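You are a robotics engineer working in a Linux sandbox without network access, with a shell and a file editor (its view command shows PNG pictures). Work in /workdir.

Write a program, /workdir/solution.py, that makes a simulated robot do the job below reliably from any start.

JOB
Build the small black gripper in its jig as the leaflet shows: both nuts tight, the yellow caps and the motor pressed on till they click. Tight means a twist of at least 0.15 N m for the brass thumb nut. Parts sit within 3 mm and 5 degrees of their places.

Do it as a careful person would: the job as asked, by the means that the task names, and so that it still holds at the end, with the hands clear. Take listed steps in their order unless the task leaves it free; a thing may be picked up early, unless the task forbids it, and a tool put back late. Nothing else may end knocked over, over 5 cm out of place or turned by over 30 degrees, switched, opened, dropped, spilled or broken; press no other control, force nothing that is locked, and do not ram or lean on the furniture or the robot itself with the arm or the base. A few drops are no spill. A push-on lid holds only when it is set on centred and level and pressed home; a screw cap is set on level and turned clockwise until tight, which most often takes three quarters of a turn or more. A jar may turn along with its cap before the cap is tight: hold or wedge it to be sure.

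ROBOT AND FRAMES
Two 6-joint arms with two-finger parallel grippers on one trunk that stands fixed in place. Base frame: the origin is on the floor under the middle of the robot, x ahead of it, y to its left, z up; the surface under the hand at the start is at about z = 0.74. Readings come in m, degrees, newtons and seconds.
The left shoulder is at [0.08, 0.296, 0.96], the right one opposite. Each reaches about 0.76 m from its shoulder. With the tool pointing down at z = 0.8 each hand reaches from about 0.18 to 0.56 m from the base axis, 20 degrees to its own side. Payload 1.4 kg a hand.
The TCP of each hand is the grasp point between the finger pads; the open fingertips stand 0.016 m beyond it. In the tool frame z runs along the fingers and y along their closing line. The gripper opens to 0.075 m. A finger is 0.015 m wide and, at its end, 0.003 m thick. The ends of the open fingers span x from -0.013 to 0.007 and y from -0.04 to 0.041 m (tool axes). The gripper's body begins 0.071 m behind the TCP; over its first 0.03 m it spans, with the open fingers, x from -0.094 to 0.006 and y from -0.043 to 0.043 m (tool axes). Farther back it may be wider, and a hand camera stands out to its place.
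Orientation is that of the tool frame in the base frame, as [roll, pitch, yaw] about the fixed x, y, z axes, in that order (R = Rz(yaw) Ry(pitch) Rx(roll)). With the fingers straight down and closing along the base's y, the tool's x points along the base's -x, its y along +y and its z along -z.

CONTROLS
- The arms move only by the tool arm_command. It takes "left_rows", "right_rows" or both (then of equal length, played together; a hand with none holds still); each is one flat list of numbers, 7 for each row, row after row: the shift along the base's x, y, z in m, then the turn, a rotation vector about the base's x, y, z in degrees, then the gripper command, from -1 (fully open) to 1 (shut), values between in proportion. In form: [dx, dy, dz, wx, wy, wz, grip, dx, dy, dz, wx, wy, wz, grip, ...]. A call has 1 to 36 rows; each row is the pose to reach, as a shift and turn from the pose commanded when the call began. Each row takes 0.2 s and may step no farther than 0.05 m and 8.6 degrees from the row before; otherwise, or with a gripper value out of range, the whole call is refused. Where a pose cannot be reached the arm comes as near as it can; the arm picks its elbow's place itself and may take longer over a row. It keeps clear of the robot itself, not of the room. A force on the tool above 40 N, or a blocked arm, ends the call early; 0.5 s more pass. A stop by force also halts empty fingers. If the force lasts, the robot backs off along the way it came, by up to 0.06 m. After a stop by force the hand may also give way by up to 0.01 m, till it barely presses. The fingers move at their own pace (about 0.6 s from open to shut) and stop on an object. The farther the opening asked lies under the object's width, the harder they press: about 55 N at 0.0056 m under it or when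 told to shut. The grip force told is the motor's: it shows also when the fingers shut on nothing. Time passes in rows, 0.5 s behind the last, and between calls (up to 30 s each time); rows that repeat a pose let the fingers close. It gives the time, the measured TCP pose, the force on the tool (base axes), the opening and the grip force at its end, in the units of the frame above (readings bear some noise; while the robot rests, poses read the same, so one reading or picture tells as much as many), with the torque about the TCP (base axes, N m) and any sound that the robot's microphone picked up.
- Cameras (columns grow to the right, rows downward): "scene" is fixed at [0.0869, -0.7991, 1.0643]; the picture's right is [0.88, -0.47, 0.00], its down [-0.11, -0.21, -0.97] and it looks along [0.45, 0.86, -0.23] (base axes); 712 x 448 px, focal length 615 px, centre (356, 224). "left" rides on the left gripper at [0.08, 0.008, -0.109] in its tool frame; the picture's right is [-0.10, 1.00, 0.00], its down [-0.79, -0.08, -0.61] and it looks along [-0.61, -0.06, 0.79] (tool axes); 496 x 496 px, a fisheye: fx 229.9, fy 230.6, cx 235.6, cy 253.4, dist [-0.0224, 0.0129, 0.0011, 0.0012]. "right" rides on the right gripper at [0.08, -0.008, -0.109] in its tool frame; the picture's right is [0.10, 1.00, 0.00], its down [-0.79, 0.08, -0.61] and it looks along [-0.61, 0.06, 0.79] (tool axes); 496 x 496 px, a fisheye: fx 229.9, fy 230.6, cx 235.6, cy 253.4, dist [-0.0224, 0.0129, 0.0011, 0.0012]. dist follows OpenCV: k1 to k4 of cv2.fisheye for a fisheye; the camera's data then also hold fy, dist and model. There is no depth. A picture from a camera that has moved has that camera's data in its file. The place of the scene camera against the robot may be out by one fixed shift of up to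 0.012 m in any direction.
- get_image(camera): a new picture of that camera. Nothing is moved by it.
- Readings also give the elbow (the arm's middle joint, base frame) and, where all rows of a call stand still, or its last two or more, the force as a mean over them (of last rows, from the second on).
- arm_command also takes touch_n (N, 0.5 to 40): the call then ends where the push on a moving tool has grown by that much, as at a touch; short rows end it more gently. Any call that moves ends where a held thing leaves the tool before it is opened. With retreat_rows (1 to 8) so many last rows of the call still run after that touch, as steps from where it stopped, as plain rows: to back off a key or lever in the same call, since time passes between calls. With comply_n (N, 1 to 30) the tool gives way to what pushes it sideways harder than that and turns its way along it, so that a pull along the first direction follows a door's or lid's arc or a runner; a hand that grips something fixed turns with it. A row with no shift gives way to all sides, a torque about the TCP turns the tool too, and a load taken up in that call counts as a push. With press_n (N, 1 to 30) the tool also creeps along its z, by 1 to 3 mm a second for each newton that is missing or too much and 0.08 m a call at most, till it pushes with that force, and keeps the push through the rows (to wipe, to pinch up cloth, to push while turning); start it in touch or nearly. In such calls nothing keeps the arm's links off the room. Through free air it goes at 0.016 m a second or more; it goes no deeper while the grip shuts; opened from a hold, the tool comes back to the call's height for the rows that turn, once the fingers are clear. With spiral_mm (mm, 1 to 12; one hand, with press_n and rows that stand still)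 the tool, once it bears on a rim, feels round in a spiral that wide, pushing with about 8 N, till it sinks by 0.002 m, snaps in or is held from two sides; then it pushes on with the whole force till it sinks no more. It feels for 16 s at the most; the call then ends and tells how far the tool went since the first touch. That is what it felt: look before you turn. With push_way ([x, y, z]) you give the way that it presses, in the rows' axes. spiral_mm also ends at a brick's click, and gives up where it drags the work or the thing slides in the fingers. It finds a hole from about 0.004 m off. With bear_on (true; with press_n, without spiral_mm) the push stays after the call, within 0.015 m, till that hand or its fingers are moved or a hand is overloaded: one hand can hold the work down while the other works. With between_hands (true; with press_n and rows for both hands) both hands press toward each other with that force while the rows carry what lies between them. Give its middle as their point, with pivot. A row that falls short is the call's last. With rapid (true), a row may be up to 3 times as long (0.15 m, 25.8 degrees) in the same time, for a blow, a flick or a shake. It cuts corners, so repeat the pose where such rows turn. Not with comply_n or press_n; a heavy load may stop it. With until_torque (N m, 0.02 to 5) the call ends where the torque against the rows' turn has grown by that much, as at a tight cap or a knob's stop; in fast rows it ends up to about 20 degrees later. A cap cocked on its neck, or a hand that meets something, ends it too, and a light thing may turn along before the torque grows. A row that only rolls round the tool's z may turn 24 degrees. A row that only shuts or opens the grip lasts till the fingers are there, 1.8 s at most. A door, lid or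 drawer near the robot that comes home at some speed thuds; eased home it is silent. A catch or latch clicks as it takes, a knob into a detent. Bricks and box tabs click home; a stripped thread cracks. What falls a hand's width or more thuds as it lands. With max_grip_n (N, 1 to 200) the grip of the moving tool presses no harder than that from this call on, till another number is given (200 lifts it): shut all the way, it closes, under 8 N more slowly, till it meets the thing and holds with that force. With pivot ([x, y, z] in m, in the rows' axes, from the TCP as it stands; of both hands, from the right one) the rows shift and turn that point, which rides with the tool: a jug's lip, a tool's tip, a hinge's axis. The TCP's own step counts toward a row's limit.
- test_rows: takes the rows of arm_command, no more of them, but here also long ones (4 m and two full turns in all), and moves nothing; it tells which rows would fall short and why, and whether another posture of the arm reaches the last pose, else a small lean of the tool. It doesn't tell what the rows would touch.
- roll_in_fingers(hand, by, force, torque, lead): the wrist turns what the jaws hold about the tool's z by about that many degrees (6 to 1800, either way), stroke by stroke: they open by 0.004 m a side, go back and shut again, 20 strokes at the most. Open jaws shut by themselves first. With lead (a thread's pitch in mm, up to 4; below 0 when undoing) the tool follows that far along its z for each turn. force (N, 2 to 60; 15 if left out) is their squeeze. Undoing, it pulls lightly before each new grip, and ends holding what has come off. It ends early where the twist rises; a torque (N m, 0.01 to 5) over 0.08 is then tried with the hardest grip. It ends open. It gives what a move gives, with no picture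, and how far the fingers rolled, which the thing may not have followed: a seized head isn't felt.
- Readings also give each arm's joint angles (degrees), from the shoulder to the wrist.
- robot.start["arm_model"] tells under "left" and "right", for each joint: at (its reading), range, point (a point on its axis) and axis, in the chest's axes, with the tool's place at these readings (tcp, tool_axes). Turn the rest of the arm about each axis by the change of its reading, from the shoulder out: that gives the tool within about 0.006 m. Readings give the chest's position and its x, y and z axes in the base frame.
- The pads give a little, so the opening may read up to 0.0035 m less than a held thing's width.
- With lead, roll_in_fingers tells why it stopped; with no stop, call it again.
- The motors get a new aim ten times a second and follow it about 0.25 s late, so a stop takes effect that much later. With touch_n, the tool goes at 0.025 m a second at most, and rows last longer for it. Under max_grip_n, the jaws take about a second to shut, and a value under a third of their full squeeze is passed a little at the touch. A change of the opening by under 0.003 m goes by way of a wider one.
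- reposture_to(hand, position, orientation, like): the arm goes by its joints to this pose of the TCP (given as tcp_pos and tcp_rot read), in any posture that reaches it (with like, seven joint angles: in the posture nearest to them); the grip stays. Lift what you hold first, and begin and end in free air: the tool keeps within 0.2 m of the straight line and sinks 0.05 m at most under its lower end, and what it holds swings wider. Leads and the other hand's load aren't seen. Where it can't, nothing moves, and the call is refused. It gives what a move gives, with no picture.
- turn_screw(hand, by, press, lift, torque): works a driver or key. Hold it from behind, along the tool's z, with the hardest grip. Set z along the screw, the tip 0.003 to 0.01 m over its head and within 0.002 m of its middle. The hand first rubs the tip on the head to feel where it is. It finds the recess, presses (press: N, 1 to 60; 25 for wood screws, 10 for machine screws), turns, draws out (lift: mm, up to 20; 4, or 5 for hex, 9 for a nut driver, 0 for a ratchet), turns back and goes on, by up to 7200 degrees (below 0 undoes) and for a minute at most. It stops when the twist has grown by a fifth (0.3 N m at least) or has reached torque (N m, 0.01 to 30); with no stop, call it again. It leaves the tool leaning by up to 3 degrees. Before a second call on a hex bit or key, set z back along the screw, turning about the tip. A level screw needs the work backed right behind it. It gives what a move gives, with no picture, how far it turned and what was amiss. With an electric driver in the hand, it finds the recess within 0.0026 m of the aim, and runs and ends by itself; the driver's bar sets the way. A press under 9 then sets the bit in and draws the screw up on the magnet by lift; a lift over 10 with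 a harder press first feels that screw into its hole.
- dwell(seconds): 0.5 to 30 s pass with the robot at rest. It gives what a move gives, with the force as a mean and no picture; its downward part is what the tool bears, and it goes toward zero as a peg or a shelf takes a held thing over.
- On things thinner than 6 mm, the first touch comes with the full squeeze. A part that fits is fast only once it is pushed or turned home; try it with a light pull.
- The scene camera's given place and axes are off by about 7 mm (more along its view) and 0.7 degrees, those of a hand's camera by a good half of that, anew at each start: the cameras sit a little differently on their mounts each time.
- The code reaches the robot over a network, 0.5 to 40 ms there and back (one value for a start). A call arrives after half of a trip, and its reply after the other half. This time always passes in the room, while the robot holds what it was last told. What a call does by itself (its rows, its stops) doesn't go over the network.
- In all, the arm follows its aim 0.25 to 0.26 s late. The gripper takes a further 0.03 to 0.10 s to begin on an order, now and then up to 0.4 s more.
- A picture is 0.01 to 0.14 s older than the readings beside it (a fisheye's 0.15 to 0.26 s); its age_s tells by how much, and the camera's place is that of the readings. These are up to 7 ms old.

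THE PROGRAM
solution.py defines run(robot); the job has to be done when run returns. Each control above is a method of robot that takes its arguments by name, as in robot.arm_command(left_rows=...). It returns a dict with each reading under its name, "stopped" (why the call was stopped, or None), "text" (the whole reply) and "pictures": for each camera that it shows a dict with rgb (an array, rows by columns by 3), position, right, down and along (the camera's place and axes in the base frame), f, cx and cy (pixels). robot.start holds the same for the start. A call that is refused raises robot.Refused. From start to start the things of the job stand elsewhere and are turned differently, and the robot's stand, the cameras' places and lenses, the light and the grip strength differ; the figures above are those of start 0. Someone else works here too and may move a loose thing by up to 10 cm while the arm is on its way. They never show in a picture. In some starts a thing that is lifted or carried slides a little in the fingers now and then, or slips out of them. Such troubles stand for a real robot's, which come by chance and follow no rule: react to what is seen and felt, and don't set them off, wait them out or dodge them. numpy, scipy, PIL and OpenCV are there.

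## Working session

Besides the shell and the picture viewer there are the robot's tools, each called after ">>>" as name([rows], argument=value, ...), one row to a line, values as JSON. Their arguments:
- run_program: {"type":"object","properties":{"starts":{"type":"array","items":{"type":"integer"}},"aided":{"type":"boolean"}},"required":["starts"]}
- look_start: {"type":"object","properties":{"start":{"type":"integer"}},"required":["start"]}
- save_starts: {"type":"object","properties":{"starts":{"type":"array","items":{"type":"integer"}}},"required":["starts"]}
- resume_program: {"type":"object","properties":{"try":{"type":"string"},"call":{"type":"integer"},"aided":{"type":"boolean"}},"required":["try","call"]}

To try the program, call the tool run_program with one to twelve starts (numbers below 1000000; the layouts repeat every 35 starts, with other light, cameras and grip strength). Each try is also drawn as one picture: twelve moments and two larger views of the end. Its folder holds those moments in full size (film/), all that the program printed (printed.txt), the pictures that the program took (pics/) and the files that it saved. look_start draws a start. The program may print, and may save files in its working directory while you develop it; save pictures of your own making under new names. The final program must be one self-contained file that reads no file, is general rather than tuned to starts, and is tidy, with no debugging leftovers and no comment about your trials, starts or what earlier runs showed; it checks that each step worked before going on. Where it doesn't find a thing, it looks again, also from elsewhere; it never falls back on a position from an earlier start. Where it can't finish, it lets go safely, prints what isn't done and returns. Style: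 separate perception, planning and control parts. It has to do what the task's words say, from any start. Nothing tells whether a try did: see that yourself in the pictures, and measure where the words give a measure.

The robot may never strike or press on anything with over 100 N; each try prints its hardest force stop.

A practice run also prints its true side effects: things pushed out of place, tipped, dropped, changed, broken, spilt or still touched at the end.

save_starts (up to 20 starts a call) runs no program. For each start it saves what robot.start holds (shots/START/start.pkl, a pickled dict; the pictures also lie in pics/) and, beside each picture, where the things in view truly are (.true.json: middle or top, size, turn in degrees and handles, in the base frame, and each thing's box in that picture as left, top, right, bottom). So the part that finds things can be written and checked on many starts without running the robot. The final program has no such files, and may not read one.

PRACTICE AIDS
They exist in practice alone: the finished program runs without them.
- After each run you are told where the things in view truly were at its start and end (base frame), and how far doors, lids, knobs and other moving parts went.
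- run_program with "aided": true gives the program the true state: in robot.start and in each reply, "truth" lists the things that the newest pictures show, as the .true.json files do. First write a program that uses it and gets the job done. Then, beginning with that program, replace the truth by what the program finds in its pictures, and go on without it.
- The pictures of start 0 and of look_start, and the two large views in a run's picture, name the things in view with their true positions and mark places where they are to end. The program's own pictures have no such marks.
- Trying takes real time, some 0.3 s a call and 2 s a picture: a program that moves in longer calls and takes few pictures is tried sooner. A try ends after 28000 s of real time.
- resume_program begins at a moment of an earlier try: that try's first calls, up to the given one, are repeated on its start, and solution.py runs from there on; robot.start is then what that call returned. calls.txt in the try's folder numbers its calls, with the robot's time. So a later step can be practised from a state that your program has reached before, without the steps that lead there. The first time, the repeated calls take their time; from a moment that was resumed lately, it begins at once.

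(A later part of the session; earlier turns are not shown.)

```bash
cd /workdir && wc -l src/*.py dev/*.py && cat src/n_builder.py
```

```text
   105 src/a_geometry.py
   190 src/b_shape.py
    97 src/c_arm.py
   156 src/c_things.py
   198 src/d_vision.py
   137 src/e_calibrate.py
   161 src/f_detect.py
    61 src/g_bench.py
    63 src/h_terrain.py
   176 src/i_grasps.py
    57 src/j_routes.py
   120 src/m_rig.py
   265 src/n_builder.py
     4 dev/build.py
     6 dev/ed.py
    51 dev/fitfing.py
    19 dev/fitjig.py
    30 dev/fitkin.py
    20 dev/fitkin2.py
    23 dev/fitkin3.py
    53 dev/fitparts.py
     7 dev/fits.py
    67 dev/harness.py
    14 dev/intr.py
    73 dev/kin0.py
    85 dev/load.py
    67 dev/m.py
    15 dev/rect0.py
    10 dev/t_cal.py
    16 dev/t_det.py
    22 dev/t_fake.py
    16 dev/t_plan.py
    27 dev/util0.py
     3 dev/x1.py
    15 dev/x2.py
    35 dev/x_survey.py
  2464 total
# ======================================================================================
# Control: doing the job
# ======================================================================================

# Where to try in turn when a part does not go on: ahead and aside (mm), and turned (mm at its rim).
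PECKS = [(0, 0, 0), (0, 0, 0), (-1.5, 0, 0), (1.5, 0, 0), (0, 1.2, 0), (0, -1.2, 0), (0, 0, 1), (0, 0, -1),
         (-3, 0, 0), (3, 0, 0), (-1.5, 1.5, 0), (1.5, -1.5, 0), (-1.5, -1.5, 0), (1.5, 1.5, 0)]


class Load:
    """A part in a hand: where it sits in the fingers, and where against the hand's reckoned pose."""

    def __init__(self, part, grasp, in_hand):
        self.part, self.grasp, self.hand = part, grasp, grasp.hand
        self.pivot = pose(PAD_POINT, tool_rotation(0, grasp.tilt).T)
        settled = self.slip(in_hand) * (1, 0, 1, 0, 1, grasp.round)
        self.in_hand = self.reckoned = self.pivot @ nudged(np.eye(4), settled) @ inverse(grasp.tool @ self.pivot)

    def slip(self, in_hand):
        """How the part sits against the plan: ahead, aside and up, and turned about these."""
        return difference(inverse(self.pivot) @ in_hand @ self.grasp.tool @ self.pivot, np.eye(4))

    def seen_in(self, view, ahead, up, pitch):
        """The part's pose in the hand as the view shows it, given how far off it may be (mm, degrees)."""
        hand = view.camera @ inverse(view.arm.mount())
        yaw = 0.01 if self.part.kind.period == 0 else 4 if self.grasp.round else 0.8
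        spread = np.array([ahead, 0.5, up, 0.4, pitch, yaw]) * UNITS
        seen = fit_thing(view, Freedom(Thing(self.part.kind, hand @ self.in_hand), spread, hand @ self.pivot))
        return inverse(hand) @ seen.place, seen.score

    def tool_for(self, place, height):
        return raised(place, height) @ inverse(self.reckoned)


class Builder:
    """Keeps track of where everything is, and works through the leaflet."""

    def __init__(self, robot):
        self.rig = Rig(robot)
        self.arms = self.rig.arms
        self.jig, self.loose, self.built = None, [], {}

    def terrain(self, without=None):
        return Terrain(self.surroundings, [self.jig, *self.built.values(), *(part for part in self.loose if part is not without)])

    def survey(self):
        rig, views = self.rig, []
        for poses in survey_poses(self.arms):
            rig.follow({hand: [tool] for hand, tool in poses.items()})
            views += [rig.look(hand) for hand in HANDS]
        self.jig = Thing(JIG, calibrate(self.arms, views))
        close_ups = []
        for hand, arm in self.arms.items():
            rig.follow({OTHER[hand]: [rest_pose(self.arms[OTHER[hand]])]})
            for tool in calibration_poses(arm, self.jig):
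                rig.follow({hand: [tool]})
                close_ups.append(rig.look(hand))
        self.jig.place = calibrate(self.arms, views + close_ups, self.jig.place)
        wanted = collections.Counter(step.kind for step in STEPS.values())
        self.loose = find_parts(views, Grid((0.16, -0.7), (0.86, 0.7), 2 * MM), wanted, [self.jig])
        self.table, self.surroundings = survey_surroundings(views, Terrain.COARSE, self.loose + [self.jig])

    def limb(self, hand):
        return cKDTree(limb_points(self.arms[hand], self.rig.tool(hand)))

    def travel(self, hand, goals, load=None):
        """Moves the hand to the first of the goals to which there is a free way."""
        rig, terrain = self.rig, self.terrain(load and load.part)
        points = hand_points(round(max(rig.grip[hand], rig.opening(hand)) / MM))
        if load:
            points = np.vstack([points, apply(load.in_hand, load.part.kind.shape.sole[::3])])
        for goal in itertools.islice(goals, 12):
            route = plan_route(self.arms[hand], terrain, rig.tool(hand), goal, points, self.limb(OTHER[hand]))
            if route:
                rig.lag[hand] = np.zeros(6)
                return rig.follow({hand: route}, 0.7 if load else 1.0)
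        raise Setback("there is no free way")

    def park(self, hand):
        rest = rest_pose(self.arms[hand])
        self.rig.grip[hand] = FULL_OPENING
        if length(self.rig.tool(hand)[:3, 3] - rest[:3, 3]) > 0.02:
            self.travel(hand, [rest])

    def search(self, part, hand):
        arm, views = self.arms[hand], []
        reach = np.clip(length(part.middle[:2] - arm.base[:2]) - 0.02, 0.27, 0.48)
        self.rig.grip[hand] = FULL_OPENING
        for swing in (-18, 18):
            self.travel(hand, [arm.station(arm.bearing(part.middle) + swing * DEG, reach, 0.18, 20 * DEG)])
            views.append(self.rig.look(hand))
        taken = [self.jig] + [other for other in self.loose if other is not part]
        found = find_parts(views, Grid(part.middle[:2] - 0.2, part.middle[:2] + 0.2, 2 * MM), {part.kind: 1}, taken)
        DEBUG("search", [(thing.middle / MM, thing.score) for thing in found])
        part.place = found[0].place

    def touch_table(self, hand, tool):
        """Lowers the finger tips from just above the pose until they touch. Returns the height that they read."""
        for depth in (4 * MM, 9 * MM):
            error = self.rig.ease(hand, raised(tool, -depth), 0.08)
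            DEBUG("touch", error / U)
            if error[2] < -2.5 * MM:
                break
        self.rig.relax(hand)
        return apply(self.rig.tool(hand), FINGER_TIP)[:, 2].min()

    def pick(self, part, transfer):
        rig, grasp, hand = self.rig, transfer.grasp, transfer.grasp.hand
        part.place = raised(transfer.source, TABLE - transfer.source[2, 3])
        self.park(OTHER[hand])
        rig.grip[hand] = FULL_OPENING
        self.travel(hand, [raised(part.place @ grasp.tool, HOVER)])
        view = rig.look(hand)
        place, support = fit_upright(part.kind, part.place, [view], 5 * MM, 0.7 * MM)
        DEBUG("hover", difference(place, part.place)[[0, 1, 2, 5]] / U[[0, 1, 2, 5]], support)
        if support < 0.35:
            self.search(part, hand)
            raise Setback("the part has been moved")
        part.place = place
        terrain, lowest = self.terrain(), raised(place @ grasp.tool, -grasp.level)
        openings = [opening for opening in (grasp.opening(14 * MM), grasp.opening(28 * MM))
                    if grasp.level < 4 * MM or terrain.clearance(lowest[None], hand_points(round(opening / MM)))[0] > 1]
        rig.grip[hand] = openings[0] if openings else grasp.opening(14 * MM)
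        target = lowest if openings else place @ grasp.tool
        for height, speed, learn in ((0.022, 0.3, 0.6), (0.008, 0.12, 0.4)):
            rig.ease(hand, raised(target, height), speed, learn)
        if openings:
            floor = self.touch_table(hand, target)
            place, _ = fit_upright(part.kind, raised(place, floor - place[2, 3]), [view], 4 * MM, 0.05 * MM, 0.1)
            DEBUG("floor", (floor - TABLE) / MM, difference(place @ grasp.tool, rig.tool(hand)) / U)
        if grasp.level:
            rig.ease(hand, place @ grasp.tool, 0.08)
        elif length(difference(place @ grasp.tool, rig.tool(hand))[:2]) > 2.5 * MM:
            rig.ease(hand, raised(place @ grasp.tool, 0.006), 0.08, 0.5)
            place = raised(place, self.touch_table(hand, place @ grasp.tool) - place[2, 3])
        rig.set_grip(hand, 0.0)
        if not -3 * MM < rig.opening(hand) - grasp.width < 1.5 * MM:
            DEBUG("shut", rig.opening(hand) / MM)
            rig.set_grip(hand, min(rig.opening(hand) + 12 * MM, FULL_OPENING))
            rig.ease(hand, raised(place @ grasp.tool, HOVER), 0.3)
            raise Setback("the grasp failed")
        load = Load(part, grasp, inverse(rig.tool(hand)) @ place)
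        load.doubt = 0.4 if openings else 1.5
        before = load.slip(load.in_hand)
        load.in_hand, support = load.seen_in(rig.look(hand), 1.5, load.doubt, 0.5)
        load.reckoned = load.in_hand
        DEBUG("shut", rig.opening(hand) / MM, before / U, load.slip(load.in_hand) / U, support)
        rig.ease(hand, raised(place @ grasp.tool, HOVER), 0.3)
        return load

    def find_seat(self, step, view, hidden_by=()):
        labels = sorted({"body", *(base for base, _ in step.anchors)} & set(self.built))
        bases = fit_work(view, self.jig, [self.built[label] for label in labels], [*self.built.values(), *hidden_by])
        return seat_on(step, self.jig, dict(zip(labels, bases)))

    def inspect(self, step, load):
        """Looks where the part is in the hand, and the hand against the work. Returns the seat."""
        view, tool = self.rig.look(load.hand), self.rig.tool(load.hand)
        in_hand, support = load.seen_in(view, 1, load.doubt, 1)
        seat = self.find_seat(step, view, [Thing(step.kind, tool @ in_hand)])
        slid, slid_support = load.seen_in(view, 3, 3, 5)
        load.reckoned = inverse(tool) @ view.camera @ inverse(view.arm.mount()) @ in_hand
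        DEBUG("watch", load.slip(in_hand) / U, support, (load.slip(slid) / U)[[0, 2, 4]], slid_support, "seat",
              (difference(inverse(self.jig.place) @ seat, step.seat) / U)[[0, 1, 5]], "cam", difference(tool @ load.reckoned, tool @ in_hand)[:3] / MM)
        return seat

    def set_down(self, load, place):
        rig, hand = self.rig, load.hand
        self.travel(hand, [load.tool_for(place, HOVER)], load)
        rig.ease(hand, load.tool_for(place, 0.012), 0.25, 0.6)
        DEBUG("set", rig.ease(hand, load.tool_for(place, -0.004), 0.08) / U, rig.opening(hand) / MM)
        self.let_go(load)
        load.part.place = place

    def let_go(self, load):
        rig, hand = self.rig, load.hand
        rig.relax(hand)
        rig.set_grip(hand, load.grasp.opening(6 * MM))
        rig.ease(hand, raised(rig.tool(hand), 0.015), 0.1)
        rig.ease(hand, raised(rig.tool(hand), HOVER - 0.015), 0.3)

    def gap(self, load, goal):
        """How far the held part is from the goal."""
        return difference(self.rig.tool(load.hand) @ load.reckoned, goal)

    def stir(self, load, goal, height, force, radius, turn, rows):
        """Lowers the part to the height and pushes with the force, while working it round in a spiral."""
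        rig, hand = self.rig, load.hand
        swells, phases = np.r_[np.linspace(0.15, 1, rows - 2), 0.5, 0][:, None], 0.95 * np.arange(rows)
        ways = np.c_[np.cos(phases), np.sin(phases), np.zeros(rows)]
        steps = swells * np.c_[radius * ways, turn * np.sin(0.6 * phases)[:, None] * UP]
        aims = rig.aim_for(hand, np.array([load.tool_for(nudged(goal, step), height) for step in steps]))
        forces = force * np.minimum(np.arange(1, rows + 1) / 3, 1)[:, None] * (0.5 * np.minimum(swells * radius / (2 * MM), 1) * ways - UP)
        rig.play({hand: np.vstack([rig.paced(hand, aims[-1:], 0.05), aims + rig.strain(hand, goal[:3, 3], forces)])})
        DEBUG("stir", height / MM, force, radius / MM, self.gap(load, goal) / U)
        return self.gap(load, goal)[2]

    def feel_on(self, step, load, turn):
        """Pecks at the seat until the part goes over its pins. Returns the seat as it was felt."""
        rig, hand = self.rig, load.hand
        goal = self.inspect(step, load) @ turn
        rig.ease(hand, load.tool_for(goal, step.depth + 0.007), 0.06, 0.5)
        for count, (ahead, aside, twist) in enumerate(PECKS):
            if count in (0, 1, 6):
                goal = self.inspect(step, load) @ turn
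            heading = yaw_of(rig.tool(hand) @ load.pivot)
            aim = nudged(goal, np.r_[rot_z(heading) @ (ahead, aside, 0), 0, 0, twist / step.kind.shape.radius] * MM)
            if count:
                rig.ease(hand, load.tool_for(aim, step.depth + 0.007), 0.1)
            DEBUG("near", rig.ease(hand, load.tool_for(aim, step.depth + 0.003), 0.04, 0.4) / U)
            if step.kind in (NUT, MOTOR, COVER, PAD) and count == 0:
                SAVE(self, "above " + step.label, step.label, load, goal)
            if self.wiggle(load, aim, step.depth - 0.004, 2, MM, 0, 6) < step.depth - 3 * MM:
                return nudged(goal, self.gap(load, goal) * (1, 1, 0, 0, 0, 1))
        raise RuntimeError("it does not go on")

    def insert(self, step, load, goal):
        rig, hand, part = self.rig, load.hand, load.part
        turn = inverse(self.jig.place @ step.seat) @ goal
        self.travel(hand, [load.tool_for(goal, HOVER)], load)
        rig.ease(hand, load.tool_for(goal, step.depth + 0.016), 0.2, 0.6)
        goal = self.feel_on(step, load, turn)
        for force in (3, 5, 8):
            height = self.wiggle(load, goal, -MM, force, MM, 0 if force == 3 else 1.5 * MM / step.kind.shape.radius, 6 if force == 3 else 14)
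            if height < 2.5 * MM:
                break
        if step.kind is CAP:
            for force in (6, 10, 14):
                self.wiggle(load, goal, 0, force, 0, 0, 6)
        if height > 4.5 * MM:
            raise RuntimeError("it does not go down")
        self.let_go(load)
        view = rig.look(hand)
        seat = self.find_seat(step, view, [Thing(step.kind, goal)]) @ turn
        seen = fit_thing(view, Freedom(Thing(step.kind, seat), np.array([0.5, 0.5, 2.5, 1, 1, 1.5]) * UNITS), [self.jig, *self.built.values()])
        DEBUG("seated", difference(seen.place, seat) / U, seen.score)

    def do_step(self, step):
        for attempt in range(7):
            seat = self.jig.place @ step.seat
            plans = [(*plan_transfer(self.arms, self.terrain(part), self.table, part, seat), part)
                     for part in self.loose if part.kind is step.kind]
            cost, transfer, part = min(plans, key=lambda plan: plan[0])
            DEBUG("==", step.label, transfer.grasp.hand, transfer.grasp.width / MM, transfer.grasp.tilt / DEG, transfer.final, cost)
            assert cost < np.inf
            try:
                load = self.pick(part, transfer)
                if not transfer.final:
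                    self.set_down(load, transfer.goal)
                    continue
                self.insert(step, load, transfer.goal)
            except Dropped:
                SAVE(self, "dropped", step.label, part, transfer.grasp.hand)
                part.place = flat_pose(*self.rig.tool(transfer.grasp.hand)[:2, 3], TABLE)
                self.search(part, transfer.grasp.hand)
                continue
            except Setback as setback:
                DEBUG("setback", setback)
                continue
            self.loose.remove(part)
            self.built[step.label] = Thing(step.kind, seat)
            return
        raise RuntimeError("gave up")
```

```bash
cd /workdir && cat src/m_rig.py src/i_grasps.py
```

```text
# ======================================================================================
# Control: moving the arms
# ======================================================================================


class Setback(Exception):
    """A step did not work out this time."""


class Dropped(Setback):
    """The part has slipped out of the fingers."""


class Rig:
    """The robot's two arms, driven in true poses."""

    ROW_SHIFT, ROW_TURN = 0.04, 7.5 * DEG
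    FRICTION = np.array([0.13, 0.42, 0.17, 0.14, 0.17, 0.18]) * DEG
    JITTER = np.array([0.12, 0.6, 1.5, 1.5, 0.5, 0.5]) * DEG

    def __init__(self, robot):
        self.robot, self.reading = robot, robot.start
        self.arms = {hand: Arm(hand, robot.start["chest position"]) for hand in HANDS}
        self.aim = {hand: self._read_pose(hand) for hand in HANDS}
        self.joints = {hand: self.arms[hand].backward(self.aim[hand]) for hand in HANDS}
        self.trend = {hand: np.zeros(6) for hand in HANDS}
        self.grip = {hand: FULL_OPENING for hand in HANDS}
        self.lag = {hand: np.zeros(6) for hand in HANDS}
        self.heard = []

    def _read_pose(self, hand):
        turn = Rotation.from_euler("xyz", self.reading[hand + "_tcp_rot"], degrees=True)
        return pose(self.reading[hand + "_tcp_pos"], turn.as_matrix())

    def tool(self, hand):
        return self.arms[hand].tool(self.joints[hand], self.trend[hand])

    def opening(self, hand):
        return self.reading[hand + "_gripper_width"]

    def force(self, hand):
        return np.array(self.reading.get(hand + "_mean force", self.reading[hand + "_wrist_force"]))

    def look(self, hand):
        picture = self.robot.get_image(camera=hand)["pictures"][hand]
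        return View(picture, self.arms[hand], self.joints[hand], self.trend[hand], self.opening(hand))

    def play(self, routes, **options):
        """Sends routes of motor angles, one row each. Returns False if the robot cut them short."""
        count = max(len(route) for route in routes.values())
        for first in range(0, count, 36):
            rows, aims = {}, {}
            for hand, route in routes.items():
                poses = [self.arms[hand].forward(route[min(i, len(route) - 1)]) for i in range(first, min(first + 36, count))]
                steps = np.array([difference(aim, self.aim[hand]) for aim in poses]) / (1, 1, 1, DEG, DEG, DEG)
                grips = np.full(len(poses), 1 - 2 * self.grip[hand] / FULL_OPENING)
                rows[hand + "_rows"], aims[hand] = np.c_[steps.round(7), grips].ravel().tolist(), poses[-1]
            self.reading = self.robot.arm_command(**rows, **options)
            for hand, arm in self.arms.items():
                joints = arm.backward(self._read_pose(hand))
                self.trend[hand] = np.clip(self.trend[hand] + (joints - self.joints[hand]) / (0.25 * DEG), -1, 1)
                self.joints[hand] = joints
            self.heard += [line for line in self.reading["text"].splitlines() if line.startswith("heard")]
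            if self.reading["stopped"] or "out of reach" in self.reading["text"]:
                self.aim.update({hand: self._read_pose(hand) for hand in routes})
                if "left the tool" in self.reading["text"]:
                    raise Dropped("the part slipped out of the fingers")
                return False
            self.aim.update(aims)
        return True

    def paced(self, hand, waypoints, speed=1.0):
        """Rows that run through the motor angles from the present aim, easing in and out."""
        arm = self.arms[hand]
        corners = [arm.backward(self.aim[hand])] + list(waypoints)
        path = np.vstack([np.linspace(start, end, int(abs(end - start).max() / (3 * DEG)) + 2)[:-1]
                          for start, end in zip(corners, corners[1:])] + [corners[-1]])
        poses = [arm.forward(joints) for joints in path]
        steps = np.array([difference(after, before) for before, after in zip(poses, poses[1:])])
        times = np.maximum(length(steps[:, :3]) / self.ROW_SHIFT, length(steps[:, 3:]) / self.ROW_TURN) / speed
        times = np.r_[0, np.cumsum(times + 1e-9)]
        rates = np.r_[0.5, np.ones(max(0, int(np.ceil(times[-1] - 1.3)))), 0.6, 0.2] if times[-1] > 0.4 else np.ones(1)
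        moments = np.cumsum(rates) / rates.sum() * times[-1]
        return np.stack([np.interp(moments, times, angles) for angles in path.T], 1)

    def follow(self, waypoints, speed=1.0, rest=1):
        """Moves each hand through its true poses and lets it come to rest."""
        routes = {hand: self.paced(hand, self.arms[hand].joints_for(np.array(poses)), speed)
                  for hand, poses in waypoints.items()}
        if not self.play({hand: np.vstack([route] + [route[-1]] * rest) for hand, route in routes.items()}):
            raise Setback("a move was cut short")

    def aim_for(self, hand, goals):
        """The motor angles to ask for, given the joints' friction and how they lately lagged."""
        joints = self.arms[hand].joints_for(goals) + self.trend[hand] * self.arms[hand].errors[17:]
        if not np.isfinite(joints).all():
            raise Setback("a pose is out of reach")
        return joints + self.lag[hand] + self.FRICTION * np.tanh((joints - self.joints[hand]) / self.JITTER)

    def ease(self, hand, goal, speed, learn=0.0, **options):
        """A fine move to a true pose. Returns the step that is left; learn tells how much to note it."""
        if self.play({hand: self.paced(hand, [self.aim_for(hand, goal)], speed)}, **options):
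            wanted, reached = self.arms[hand].joints_for(np.array([goal, self.tool(hand)]))
            self.lag[hand] += learn * np.nan_to_num((wanted - reached) / max(1, abs(wanted - reached).max() / (2 * DEG)))
        return difference(goal, self.tool(hand))

    def strain(self, hand, point, forces):
        """How far beyond their angles the soft joints have to aim to push with the forces at the point."""
        return np.asarray(forces) @ self.arms[hand].levers(self.joints[hand], point)[:, :3].T / JOINT_STIFFNESS

    def relax(self, hand):
        """Takes the strain out of the arm, leaving it where it is."""
        self.play({hand: self.paced(hand, [self.joints[hand]], 0.4)})

    def set_grip(self, hand, opening, **options):
        """Opens or shuts the fingers, with the arm at ease where it is."""
        self.grip[hand] = opening
        self.play({hand: [self.joints[hand]] * 4}, **options)


# ======================================================================================
# Planning: the leaflet's steps, and grasps that take a part to its seat
# ======================================================================================


class Step:
    """A part's seat in the jig (mm, degrees), and how far it goes down over its pins.

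    The anchors are what it has to meet, each as the label of an earlier step and a point.
    """

    def __init__(self, label, kind, at, level, yaw, depth, anchors):
        self.label, self.kind, self.depth = label, kind, depth * MM
        self.seat = flat_pose(*np.multiply(at, MM), level * MM, yaw * DEG)
        self.anchors = [(base, np.r_[point, level] * MM) for base, point in anchors]


def leaflet_steps():
    sides = {"left": np.array([-1, 1]), "right": np.array([1, 1])}
    knuckle, joint = GEAR_PIN + LINK_ARM, IDLER_PIN + LINK_ARM
    steps = [Step("body", BODY, (0, 0), 0, 0, 5, [("jig", (0, 0))])]
    for name, kinds, at in (("gear link", (BRASS_LINK, STEEL_LINK), GEAR_PIN), ("idler link", (IDLER, IDLER), IDLER_PIN)):
        steps += [Step(f"{side} {name}", kind, at * flip, 8, 90 + (LINK_ANGLE - 90) * flip[0], 12.5,
                       [("body", at * flip)] * 9 + [("jig", (at + LINK_ARM) * flip)])
                  for (side, flip), kind in zip(sides.items(), kinds)]
    steps += [Step("sensor", SENSOR, SENSOR_SEAT, 8, 0, 6, [("body", SENSOR_SEAT)]),
              Step("pinion", PINION, PINION_PIN, 8, 0, 7, [("body", PINION_PIN)])]
    steps += [Step(f"{side} finger", kind, knuckle * flip, 16.3, 0, 15.5,
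                   [(f"{side} gear link", knuckle * flip), (f"{side} idler link", joint * flip)])
              for (side, flip), kind in zip(sides.items(), (LEFT_FINGER, RIGHT_FINGER))]
    steps += [Step(f"{side} {name} cap", CAP, at * flip, 24.5, 0, 7.3, [(f"{side} {name} link", at * flip)])
              for side, flip in sides.items() for name, at in (("idler", joint), ("gear", knuckle))]
    steps += [Step(f"{side} pad", PAD, (knuckle + FINGER_TAB) * flip, 23.3, 0, 18, [(f"{side} finger", (knuckle + FINGER_TAB) * flip)])
              for side, flip in sides.items()]
    steps += [Step("cover", COVER, (0, 0), 16, 0, 18, [("body", STUD * flip) for flip in sides.values()])]
    steps += [Step(f"{side} nut", NUT, STUD * flip, 22, 0, 12, [("body", STUD * flip)]) for side, flip in sides.items()]
    return {step.label: step for step in steps + [Step("motor", MOTOR, PINION_PIN, 22, 0, 8, [("body", PINION_PIN)])]}


STEPS = leaflet_steps()


def seat_on(step, jig, bases):
    """The step's seat, moved along with the parts that it rests on."""
    drawn = np.array([point for _, point in step.anchors])
    found = np.array([apply(inverse(jig.place) @ bases[base].place @ inverse(STEPS[base].seat), point) if base in bases else point
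                      for base, point in step.anchors])
    found[:, 2] = drawn[:, 2]
    turn = np.angle(complex(*(found[-1] - found[0])[:2]) * complex(*(drawn[-1] - drawn[0])[:2]).conjugate() + 1e-12)
    return jig.place @ pose(found.mean(0), rot_z(turn)) @ pose(-drawn.mean(0)) @ step.seat


def flats(at, heading, width, level=0, cost=0.0):
    """Holds on two parallel faces: place (mm), heading (degrees), width, finger tips' level, cost."""
    return [(at, heading + turn, width, level, cost) for turn in (0, 180)]


def all_round(at, width, level, cost=0.0, pitch=20, first=0):
    return [(at, heading, width, level, cost) for heading in np.arange(first, first + 360, pitch)]


def mirrored_holds(holds):
    return [((-x, y), 180 - heading, *rest) for (x, y), heading, *rest in holds]


WING_HOLDS = flats((28, -14), 0, 54) + flats((-28, -14), 0, 54)
PIN_HOLDS = all_round((42, 0), 5.8, 10.5, 1.6)
GEAR_LINK_HOLDS = flats((29, 0), 0, 13) + all_round((0, 0), 34.5, 0, 0.1, 22.5, 5.75) + PIN_HOLDS
FINGER_HOLDS = (flats((-4.2, 12), 109.1, 14.8) + flats((-17.5, 37.9), 123.6, 14, cost=0.4)
                + flats(FINGER_TAB, 90, 6, 11, 1.2) + flats(FINGER_TAB, 0, 22, 11, 1.5))
HOLDS = {
    BODY: WING_HOLDS + flats((0, -53), 90, 29, 6) + flats((0, 22), 90, 34, cost=0.4),
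    BRASS_LINK: GEAR_LINK_HOLDS,
    STEEL_LINK: GEAR_LINK_HOLDS,
    IDLER: flats((15, 0), 0, 13) + flats((22, 0), 0, 13, cost=0.1) + PIN_HOLDS,
    SENSOR: [((0, 0), 0, 14, 0, 0), ((0, 0), 90, 24, 0, 0)],
    PINION: [((0, 0), heading, 8, 10.5, 0) for heading in (0, 18)],
    LEFT_FINGER: mirrored_holds(FINGER_HOLDS),
    RIGHT_FINGER: FINGER_HOLDS,
    CAP: [((0, 0), 0, 13.6, 2, 0)],
    PAD: [((0, 0), 90, 15, 2, 0), ((0, 0), 0, 30, 2, 0.1)],
    COVER: WING_HOLDS + flats((0, 22), 90, 34, cost=0.4),
    NUT: [((0, 0), 0, 24, 3, 0)],
    MOTOR: [((0, 0), 0, 25.3, 22, 0)],
}
TILTS = np.array([-20, -10, 0, 10, 17, 24, 30, 35, 40, 45, 50]) * DEG
HOVER = 0.05
LAST_DROP = 2 * MM


class Grasp:
    """A hand, and its tool's pose in the part's frame."""

    def __init__(self, hand, hold, tilt):
        at, heading, width, level, cost = hold
        self.hand, self.tilt, self.width, self.level = hand, tilt, width * MM, level * MM
        self.round = width in (5.8, 8, 34.5)
        self.cost = cost + 0.6 * ((tilt - 8 * DEG) / (40 * DEG)) ** 2
        turn = tool_rotation(heading * DEG, tilt)
        pad = turn @ PAD_POINT
        lowest = (FINGER_TIP @ turn.T)[:, 2].min()
        self.tool = pose(np.r_[np.multiply(at, MM) - pad[:2], self.level - lowest], turn)

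    def opening(self, spare):
        return min(self.width + spare, FULL_OPENING)


@functools.lru_cache(maxsize=None)
def grasps_of(kind):
    """All grasps in which the hand keeps clear of the rest of the part."""
    grasps = [Grasp(hand, hold, tilt) for hand in HANDS for hold in HOLDS[kind] for tilt in TILTS]
    places = [apply(grasp.tool, hand_points(round(grasp.width / MM) + 2)) for grasp in grasps]
    return [grasp for grasp, points in zip(grasps, places) if (kind.shape.height_at(points) <= points[:, 2] + 0.5 * MM).all()]


def alike(kind, place):
    """All poses in which a part of the kind looks the same as at the place."""
    return [place @ flat_pose(0, 0, 0, yaw) for yaw in np.arange(0, 2 * np.pi - 1e-6, kind.period or 20 * DEG)]


def grasp_costs(arms, terrain, grasps, places, spare):
    """The cost of each grasp (columns) on the part at each place (rows); infinite if impossible."""
    tools = np.array(places)[:, None] @ np.array([grasp.tool for grasp in grasps])
    costs = np.full(tools.shape[:2], np.inf)
    for hand, opening in {(grasp.hand, grasp.opening(spare)) for grasp in grasps}:
        group = np.flatnonzero([(grasp.hand, grasp.opening(spare)) == (hand, opening) for grasp in grasps])
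        leeway = np.minimum(arms[hand].leeway(tools[:, group]), arms[hand].leeway(pose(HOVER * UP) @ tools[:, group]))
        rows, columns = np.nonzero(leeway > 3 * DEG)
        clearance = terrain.clearance(tools[rows, group[columns]], hand_points(round(opening / MM)))
        costs[rows, group[columns]] = (np.array([np.inf, 1.0, 0.3, 0.0])[clearance]
                                       + np.maximum(1 - leeway[rows, columns] / (25 * DEG), 0) ** 2)
    return costs + [grasp.cost for grasp in grasps]


def resting_spots(terrain, table, part):
    """Free spots across the table where the part can be put down to be taken anew."""
    room, places = terrain.room(table), terrain.COARSE.places
    need, spots = part.kind.shape.radius + 8 * MM, []
    for wish in ((0.33, 0.0), (0.38, 0.17), (0.38, -0.17), (0.4, 0.33), (0.4, -0.33)):
        liking = np.where(room > need, np.minimum(room - need, 0.025) - 0.25 * length(places - wish), -np.inf)
        if liking.max() > -0.04:
            spots.append(places.reshape(-1, 2)[liking.argmax()])
    return spots


class Transfer:
    """One carry: the grasp, and the part's pose before and after."""

    def __init__(self, grasp, source, goal, final):
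        self.grasp, self.source, self.goal, self.final = grasp, source, goal, final


def plan_transfer(arms, terrain, table, part, seat, avoid=()):
    """The cost of the best way to the seat, by way of the table if need be, and its first carry."""
    kind, grasps = part.kind, grasps_of(part.kind)
    stops = [alike(kind, part.place), alike(kind, raised(seat, LAST_DROP))]
    tables = [grasp_costs(arms, terrain, grasps, places, spare) for places, spare in zip(stops, (14 * MM, 6 * MM))]
    tables[0] += [1.5 * list(avoid).count(grasp) for grasp in grasps]
    tables[1] *= 2
    if (tables[0].min(0) + tables[1].min(0)).min() > tables[0].min() + tables[1].min() + 1:
        for spot in resting_spots(terrain, table, part):
            for yaw in np.arange(0, kind.period or 1e-6, 30 * DEG):
                stops.append(alike(kind, flat_pose(*spot, TABLE, yaw) @ pose(-kind.shape.middle * (1, 1, 0))))
                tables.append(grasp_costs(arms, terrain, grasps, stops[-1], 14 * MM))
    costs = np.array([table.min(0) for table in tables])
    carries = np.array([(row + costs).min(1) for row in costs]) + 1
    np.fill_diagonal(carries, np.inf)
    to_go = np.where(np.arange(len(stops)) == 1, 0, np.inf)
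    for _ in range(3):
        to_go = np.minimum(to_go, (carries + to_go).min(1))
    stop = (carries[0] + to_go).argmin()
    chosen = (costs[0] + costs[stop]).argmin()
    source, goal = (stops[i][tables[i][:, chosen].argmin()] for i in (0, stop))
    return carries[0, stop] + to_go[stop], Transfer(grasps[chosen], source, raised(goal, -LAST_DROP * (stop == 1)), stop == 1)
```

```bash
cd /workdir && cat src/a_geometry.py src/c_things.py src/c_arm.py
```

```text
"""Builds the link gripper in its jig, step by step as the leaflet shows.

The file has five parts: geometry, models of the things, perception, planning and control.
Poses are 4 x 4 matrices in metres. The things' drawings are in millimetres, in the jig's
axes: x to the right, y towards the gripper's finger tips, z up.
"""
import collections
import functools
import itertools

import cv2
import numpy as np
from scipy import ndimage
from scipy.spatial import ConvexHull, cKDTree
from scipy.spatial.transform import Rotation

# ======================================================================================
# Geometry
# ======================================================================================

MM = 0.001
DEG = np.pi / 180
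UP = np.array([0.0, 0.0, 1.0])
HANDS = ("left", "right")
OTHER = {"left": "right", "right": "left"}
OUTWARD = {"left": 1.0, "right": -1.0}


def rot_x(angle):
    c, s = np.cos(angle), np.sin(angle)
    return np.array([[1, 0, 0], [0, c, -s], [0, s, c]])


def rot_y(angle):
    c, s = np.cos(angle), np.sin(angle)
    return np.array([[c, 0, s], [0, 1, 0], [-s, 0, c]])


def rot_z(angle):
    c, s = np.cos(angle), np.sin(angle)
    return np.array([[c, -s, 0], [s, c, 0], [0, 0, 1]])


def rot_of(vector):
    return cv2.Rodrigues(np.asarray(vector, float))[0]


def vector_of(rotation):
    return Rotation.from_matrix(rotation).as_rotvec()


def pose(position=(0, 0, 0), rotation=None):
    matrix = np.eye(4)
    matrix[:3, 3] = position
    if rotation is not None:
        matrix[:3, :3] = rotation
    return matrix


def flat_pose(x, y, z, yaw=0.0):
    return pose((x, y, z), rot_z(yaw))


def inverse(matrix):
    return pose(-matrix[:3, :3].T @ matrix[:3, 3], matrix[:3, :3].T)


def apply(matrix, points):
    return np.asarray(points) @ matrix[:3, :3].T + matrix[:3, 3]


def nudged(matrix, step):
    """The pose shifted by step[:3] and turned about its own origin by step[3:], in outer axes."""
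    return pose(matrix[:3, 3] + step[:3], rot_of(step[3:]) @ matrix[:3, :3])


def difference(to, since):
    """The step for which nudged(since, step) equals to."""
    return np.r_[to[:3, 3] - since[:3, 3], vector_of(to[:3, :3] @ since[:3, :3].T)]


def raised(matrix, height):
    return pose(matrix[:3, 3] + height * UP, matrix[:3, :3])


def yaw_of(matrix):
    return np.arctan2(matrix[1, 0] - matrix[0, 1], matrix[0, 0] + matrix[1, 1])


def tilt_of(matrix):
    return np.arccos(np.clip(matrix[2, 2], -1, 1))


def wrapped(angle, period=2 * np.pi):
    return (angle + period / 2) % period - period / 2


def length(vectors):
    return np.linalg.norm(vectors, axis=-1)


def unit(vectors):
    return vectors / (length(vectors)[..., None] + 1e-12)


def pin(centre, diameter, bottom, top, material="metal"):
    return Solid(material, bottom, top, circle(centre, diameter), spacing=0.8)


def both_sides(solids):
    return solids + [solid.mirror() for solid in solids]


TABLE = 0.74
JIG_PLATE = 10 * MM
LEAFLET_LEAN = 30 * DEG
PEDESTAL_FRONT, PEDESTAL_SIDE, PEDESTAL_HEIGHT = 0.165, 0.46, 0.16
LINK_ANGLE = 40
LINK_ARM = 42 * np.array([np.cos(LINK_ANGLE * DEG), np.sin(LINK_ANGLE * DEG)])
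GEAR_PIN, IDLER_PIN = np.array([16.3, 0.0]), np.array([8.0, 24.0])
STUD, PINION_PIN, SENSOR_SEAT = np.array([46.0, -28.2]), np.array([-16.3, -26.4]), np.array([18.0, -29.0])
FINGER_TAB = np.array([-26.7, 68.0])
PLATE_OUTLINE = rounded([(-55, -41), (55, -41), (55, 13), (17, 13), (17, 33), (-17, 33), (-17, 13), (-55, 13)],
                        [6.5, 6.5, 6.5, 0, 6.5, 6.5, 0, 6.5])


def jig_solids():
    def slot(centre, start, end):
        bend = arc(centre, 7.4, LINK_ANGLE + 90, LINK_ANGLE - 90, 20)
        run_out = [point + LINK_ARM * (at - point[axis]) / LINK_ARM[axis]
                   for point, (axis, at) in ((bend[0], start), (bend[-1], end))]
        return np.vstack([run_out[0], bend, run_out[1]])

    rest = np.vstack([slot(GEAR_PIN + LINK_ARM, (0, 29), (1, 19.3)), (64, 19.3), (64, 66.2), (29, 66.2),
                      slot(IDLER_PIN + LINK_ARM, (0, 29), (0, 29))])
    return [Solid("plate", -JIG_PLATE / MM, 0, box(-84.2, -79.3, 84.2, 115), spacing=3)] + both_sides([
        Solid("green", 0, 4.9, [(42, -47.8), (62, -47.8), (62, -33.9), (55.8, -33.9), (55.8, -41.5), (42, -41.5)]),
        Solid("green", 0, 4.9, [(42, 14), (55.8, 14), (55.8, 4.3), (62, 4.3), (62, 20.2), (42, 20.2)]),
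        Solid("green", 0, 15.4, box(15.2, 88.3, 26.8, 103.9)),
        Solid(None, 0, 8, box(29, 19.3, 64, 66.2)),
        Solid("green", 8, 10, rest)])


def body_solids():
    return [Solid("black", 0, 8, PLATE_OUTLINE), Solid("black", 0, 16, box(-14.5, -60, 14.5, -41)),
            pin(PINION_PIN, 5.5, 8, 14.5), pin(SENSOR_SEAT - (6, 0), 4, 8, 14), pin(SENSOR_SEAT + (6, 0), 4, 8, 14),
            *both_sides([pin(GEAR_PIN, 6, 8, 20.5), pin(IDLER_PIN, 6, 8, 20.5),
                         pin(STUD, 11.6, 8, 16), pin(STUD, 5, 16, 34)])]


def idler_solids():
    outline = np.vstack([arc((0, 0), 6.5, 90, 270), arc((42, 0), 6.5, -90, 90)])
    return [Solid("metal", 0, 7, outline, [circle((0, 0), 6.7)]), pin((42, 0), 6, 7, 23)]


def gear_link_solids():
    gear = teeth(16, 13.5, 17.5, 3.0, 1.4, 17.0)
    gear = gear[(gear[:, 0] < 0) | (abs(gear[:, 1]) > 7)]
    outline = np.vstack([gear, (12, -6.5), arc((42, 0), 6.5, -90, 90), (12, 6.5)])
    return [Solid("metal", 0, 7, outline, [circle((0, 0), 6.7)]), pin((42, 0), 6, 7, 23)]


def finger_solids():
    spine = np.array([(0, 0), IDLER_PIN - GEAR_PIN, (FINGER_TAB[0], 51.7), (FINGER_TAB[0], 75.5)])
    ways = unit(np.diff(spine, axis=0))
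    angles, normals = np.arctan2(ways[:, 1], ways[:, 0]) / DEG, ways[:, ::-1] * (1, -1)
    widths = np.array([7.4, 7.0, 7.0])
    mitres = np.array([np.linalg.solve(normals[i:i + 2], widths[i:i + 2]) for i in (0, 1)])
    outline = np.vstack([arc(spine[0], widths[0], angles[0] + 90, angles[0] + 270), spine[1:3] + mitres,
                         arc(spine[3], widths[2], angles[2] - 90, angles[2] + 90), (spine[1:3] - mitres)[::-1]])
    return [Solid("black", 0, 7, outline, [circle(hole, 6.7) for hole in spine[:2]]),
            Solid("black", 7, 25, box(*(FINGER_TAB - (3, 11)), *(FINGER_TAB + (3, 11))))]


def cover_solids():
    holes = [circle(at * (side, 1), size) for side in (-1, 1) for at, size in ((GEAR_PIN, 7.5), (IDLER_PIN, 7.5), (STUD, 6.3))]
    return [Solid("black", 0, 6, PLATE_OUTLINE, holes + [circle(PINION_PIN, 17)])]


class Kind:
    """A kind of thing: its shape, its colour at the height shown_at, and the turn that maps it on itself."""

    def __init__(self, name, solids, tone=None, period=360, shown_at=5):
        self.name, self.shape, self.tone = name, Shape(solids), tone
        self.period, self.shown_at = period * DEG, shown_at * MM


class Thing:
    """One thing of a kind, at a pose."""

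    def __init__(self, kind, place, score=1.0):
        self.kind, self.place, self.score = kind, place, score

    @property
    def middle(self):
        return apply(self.place, self.kind.shape.middle)

    def overlaps(self, other):
        """Whether the two claim the same patch of the table."""
        small, large = sorted((self, other), key=lambda thing: thing.kind.shape.radius)
        if length(self.middle[:2] - other.middle[:2]) > large.kind.shape.radius + small.kind.shape.radius:
            return False
        heights = large.kind.shape.height_at(apply(inverse(large.place) @ small.place, small.kind.shape.sole))
        return np.mean(heights > large.kind.shape.low[2]) > 0.25


JIG = Kind("jig", jig_solids())
BODY = Kind("body", body_solids(), "black")
BRASS_LINK = Kind("brass gear link", gear_link_solids(), "brass")
STEEL_LINK = Kind("steel gear link", gear_link_solids(), "steel")
IDLER = Kind("idler link", idler_solids(), "steel")
SENSOR = Kind("sensor", [Solid("blue", 0, 8, box(-12, -7, 12, 7, 2), [circle((x, 0), 4.8) for x in (-6, 6)], 0.8)], "blue", 180)
PINION = Kind("pinion", [Solid("white", 0, 7, teeth(10, 7.7, 11.5, 3.0, 1.4, 0), spacing=0.8),
                         pin((0, 0), 8, 7, 21.5, "white")], "white", 36)
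LEFT_FINGER = Kind("left finger", [solid.mirror() for solid in finger_solids()], "black")
RIGHT_FINGER = Kind("right finger", finger_solids(), "black")
CAP = Kind("cap", [pin((0, 0), 13.6, 0.2, 12.5, "yellow")], "yellow", 0)
PAD = Kind("pad", [Solid("red", 0, 16, box(-7.5, -15, 7.5, 15, 2.2), [box(-3.5, -11.4, 3.5, 11.4)])], "red", 180)
COVER = Kind("cover", cover_solids(), "black")
NUT = Kind("nut", [Solid("metal", 0, 16, circle((0, 0), 24), [circle((0, 0), 7)])], "brass", 0)
MOTOR = Kind("motor", [pin((0, 0), 25.3, 0, 45), pin((0, 0), 24, 45, 50, "black")], "black", 0, shown_at=48)

# A robot finger in the tool's axes, with y counted from its pad: the outline that the hand's
# camera sees, and cross-sections as (z, x of its back, y of its inner face, y of its outer face).
FINGER_OUTLINE = np.array([(6.3, 23.3, -49.8), (6.3, 15.9, -31.8), (6.3, 7.6, -12.0), (6.3, 3.1, 13.2), (5.9, 2.6, 16.0),
                           (6.0, 0.1, 14.9), (-4.3, -0.2, 14.0), (-20.7, 0.3, -2.4), (-44.3, 2.2, -27.0)]) * MM
FINGER_SECTIONS = np.array([(16, -4, 0, 2.8), (-12, -28, 0.8, 7.6), (-48, -80, 3, 23), (-60, -93, 3.6, 24)]) * MM
FINGER_FRONT = 6.3 * MM
FULL_OPENING = 75 * MM


class OpenFingers:
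    """The outline of the fully opened fingers, for locating the hand in its own camera."""

    def __init__(self):
        rows = []
        outwards = [(0, 1, 0)] * 4 + [(0, 0, 1)] + [(0, -1, 0)] * 3
        for side in ((1, 1, 1), (1, -1, 1)):
            for start, end, outward in zip(FINGER_OUTLINE, FINGER_OUTLINE[1:], outwards):
                count = max(2, round(length(end - start) / (1.5 * MM)))
                for share in (np.arange(count) + 0.5) / count:
                    point = start + share * (end - start) + (0, FULL_OPENING / 2, 0)
                    rows.append(np.array([point, unit(end - start), outward]) * side)
        self.edges = Edges(*np.swapaxes(rows, 0, 1), np.full(len(rows), MATERIALS.index("black")))

    def edges_from(self, _eye):
        return self.edges


@functools.lru_cache(maxsize=None)
def hand_hulls(opening_mm, margin=1.5 * MM):
    """The fingers and the gripper's body, as things that block a view."""
    corner_sets = [list(itertools.product((-0.095, 0.01), (-0.063, 0.063), (-0.09, -0.05))),
                   list(itertools.product((-0.078, -0.01), (-0.034, 0.034), (-0.25, -0.09)))]
    for side in (-1, 1):
        sections = [[(x, side * (opening_mm * MM / 2 + y), z) for x in (back, FINGER_FRONT) for y in faces]
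                    for z, back, *faces in FINGER_SECTIONS]
        corner_sets += [lower + upper for lower, upper in zip(sections, sections[1:])]
    return Hulls(corner_sets, margin)


SHOULDER_OUT, UPPER_ARM, WRIST = 0.02, 0.264, 0.074
FOREARM, FLANGE = np.array([-0.06, 0, 0.245]), np.array([0.044, 0, 0.1663])
JOINT_STIFFNESS = np.array([80, 80, 80, 10, 10, 10])
JOINT_RANGES = np.array([(-140, 140), (-85, 115), (20, 170), (-86, 86), (-86, 86), (-116, 116)]) * DEG


def tool_rotation(heading, tilt, roll=0.0):
    """The fingers point down, leaning by tilt towards the heading; the camera trails behind."""
    return rot_z(heading) @ rot_x(roll) @ rot_y(np.pi - tilt)


class Arm:
    """The kinematics of one arm, with the errors of its joints and of its camera's mount.

    The errors are: six joint offsets, six for the mount, the sag of three joints under the
    arm's weight, the lean of its stand, and the play of the joints.
    """

    ERROR_SPREAD = np.r_[np.array([0.8, 0.8, 0.8, 3, 3, 3]) * DEG, 4.5 * MM, 3 * MM, 4.5 * MM, [0.4 * DEG] * 3,
                         [0.8 * DEG] * 3, 0.3 * DEG, 1.0 * DEG, np.array([0.12] + [0.05] * 5) * DEG]

    def __init__(self, hand, chest):
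        side = OUTWARD[hand]
        self.hand, self.base = hand, np.asarray(chest) + (0.0603, 0.3 * side, 0)
        self.drawn_mount = pose((0.0802, 0.008 * side, -0.1095),
                                rot_z(5.58 * DEG * side) @ rot_y(-37.76 * DEG) @ rot_z(np.pi / 2))
        self.errors = np.zeros(len(self.ERROR_SPREAD))

    def forward(self, joints):
        """The tool's pose for an arm without errors, which is how the robot reckons."""
        turn, position = rot_z(joints[0]), self.base
        for link, angle in zip(((SHOULDER_OUT, 0, 0), (0, 0, UPPER_ARM), FOREARM), joints[1:4]):
            position, turn = position + turn @ link, turn @ rot_y(angle)
        position, turn = position + turn[:, 2] * WRIST, turn @ rot_x(joints[4]) @ rot_z(joints[5])
        return pose(position + turn @ FLANGE, turn)

    def backward(self, poses):
        """The inverse of forward, for any number of poses; not a number where out of reach."""
        wrist = poses[..., :3, 3] - poses[..., :3, :3] @ FLANGE - self.base
        swing = np.arctan2(wrist[..., 1], wrist[..., 0])
        cos, sin = np.cos(swing)[..., None], np.sin(swing)[..., None]
        ahead, aside = cos * poses[..., 0, :3] + sin * poses[..., 1, :3], cos * poses[..., 1, :3] - sin * poses[..., 0, :3]
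        pitch = np.arctan2(ahead[..., 2], poses[..., 2, 2]) % (2 * np.pi)
        out = length(wrist[..., :2]) - SHOULDER_OUT - WRIST * np.sin(pitch)
        up = wrist[..., 2] - WRIST * np.cos(pitch)
        forearm = length(FOREARM)
        fold = (out ** 2 + up ** 2 - UPPER_ARM ** 2 - forearm ** 2) / (2 * UPPER_ARM * forearm)
        bend = np.arccos(np.where(abs(fold) <= 1, fold, np.nan))
        shoulder = np.arctan2(out, up) - np.arctan2(forearm * np.sin(bend), UPPER_ARM + forearm * np.cos(bend))
        elbow = bend - np.arctan2(FOREARM[0], FOREARM[2])
        return np.stack([swing, shoulder, elbow, pitch - shoulder - elbow, np.arcsin(np.clip(-aside[..., 2], -1, 1)),
                         np.arctan2(aside[..., 0], aside[..., 1])], -1)

    def deviation(self, joints, errors):
        """How far the links stand off what the motors read."""
        levers = np.sin(np.cumsum(joints[..., 1:4], -1) - (0, 0.24, 0)) * (0.75, 0.48, 0.17)
        loads = np.cumsum(levers[..., ::-1], -1)[..., ::-1] * (1, 2, 6)
        deviation = np.zeros(joints.shape) + errors[:6]
        deviation[..., 1:4] += errors[12:15] * (loads - (0.9, 1.0, 0.3))
        return deviation

    def tool(self, joints, trend=0.0, errors=None):
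        """The tool's true pose; trend is the way that each joint last turned."""
        errors = self.errors if errors is None else errors
        return self.lean(errors) @ self.forward(joints + self.deviation(joints, errors) - trend * errors[17:])

    def lean(self, errors):
        return pose(self.base, rot_x(errors[15]) @ rot_y(errors[16])) @ pose(-self.base)

    def mount(self, errors=None):
        return nudged(self.drawn_mount, (self.errors if errors is None else errors)[6:12])

    def joints_for(self, poses):
        """The motor angles that bring the tool truly to the poses."""
        joints = self.backward(inverse(self.lean(self.errors)) @ poses)
        return joints - self.deviation(joints - self.errors[:6], self.errors)

    def leeway(self, poses):
        """How far the tightest joint stays from its end at the poses; negative if out of reach."""
        joints = self.joints_for(poses)
        return np.nan_to_num(np.minimum(joints - JOINT_RANGES[:, 0], JOINT_RANGES[:, 1] - joints).min(-1), nan=-1.0)

    def levers(self, joints, point):
        """How a point that rides with the tool moves and turns for each joint, one row each."""
        tool = self.tool(joints)
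        riding = inverse(tool) @ pose(point)
        return np.array([difference(self.tool(joints + step) @ riding, tool @ riding) for step in np.eye(6) * 1e-4]) * 1e4

    def bearing(self, point):
        return np.arctan2(point[1] - self.base[1], point[0] - self.base[0])

    def station(self, bearing, reach, height, tilt):
        """A pose that faces away from the shoulder, at a height above the table."""
        x, y, _ = self.base + rot_z(bearing) @ (reach, 0, 0)
        return pose((x, y, TABLE + height), tool_rotation(bearing, tilt))
```

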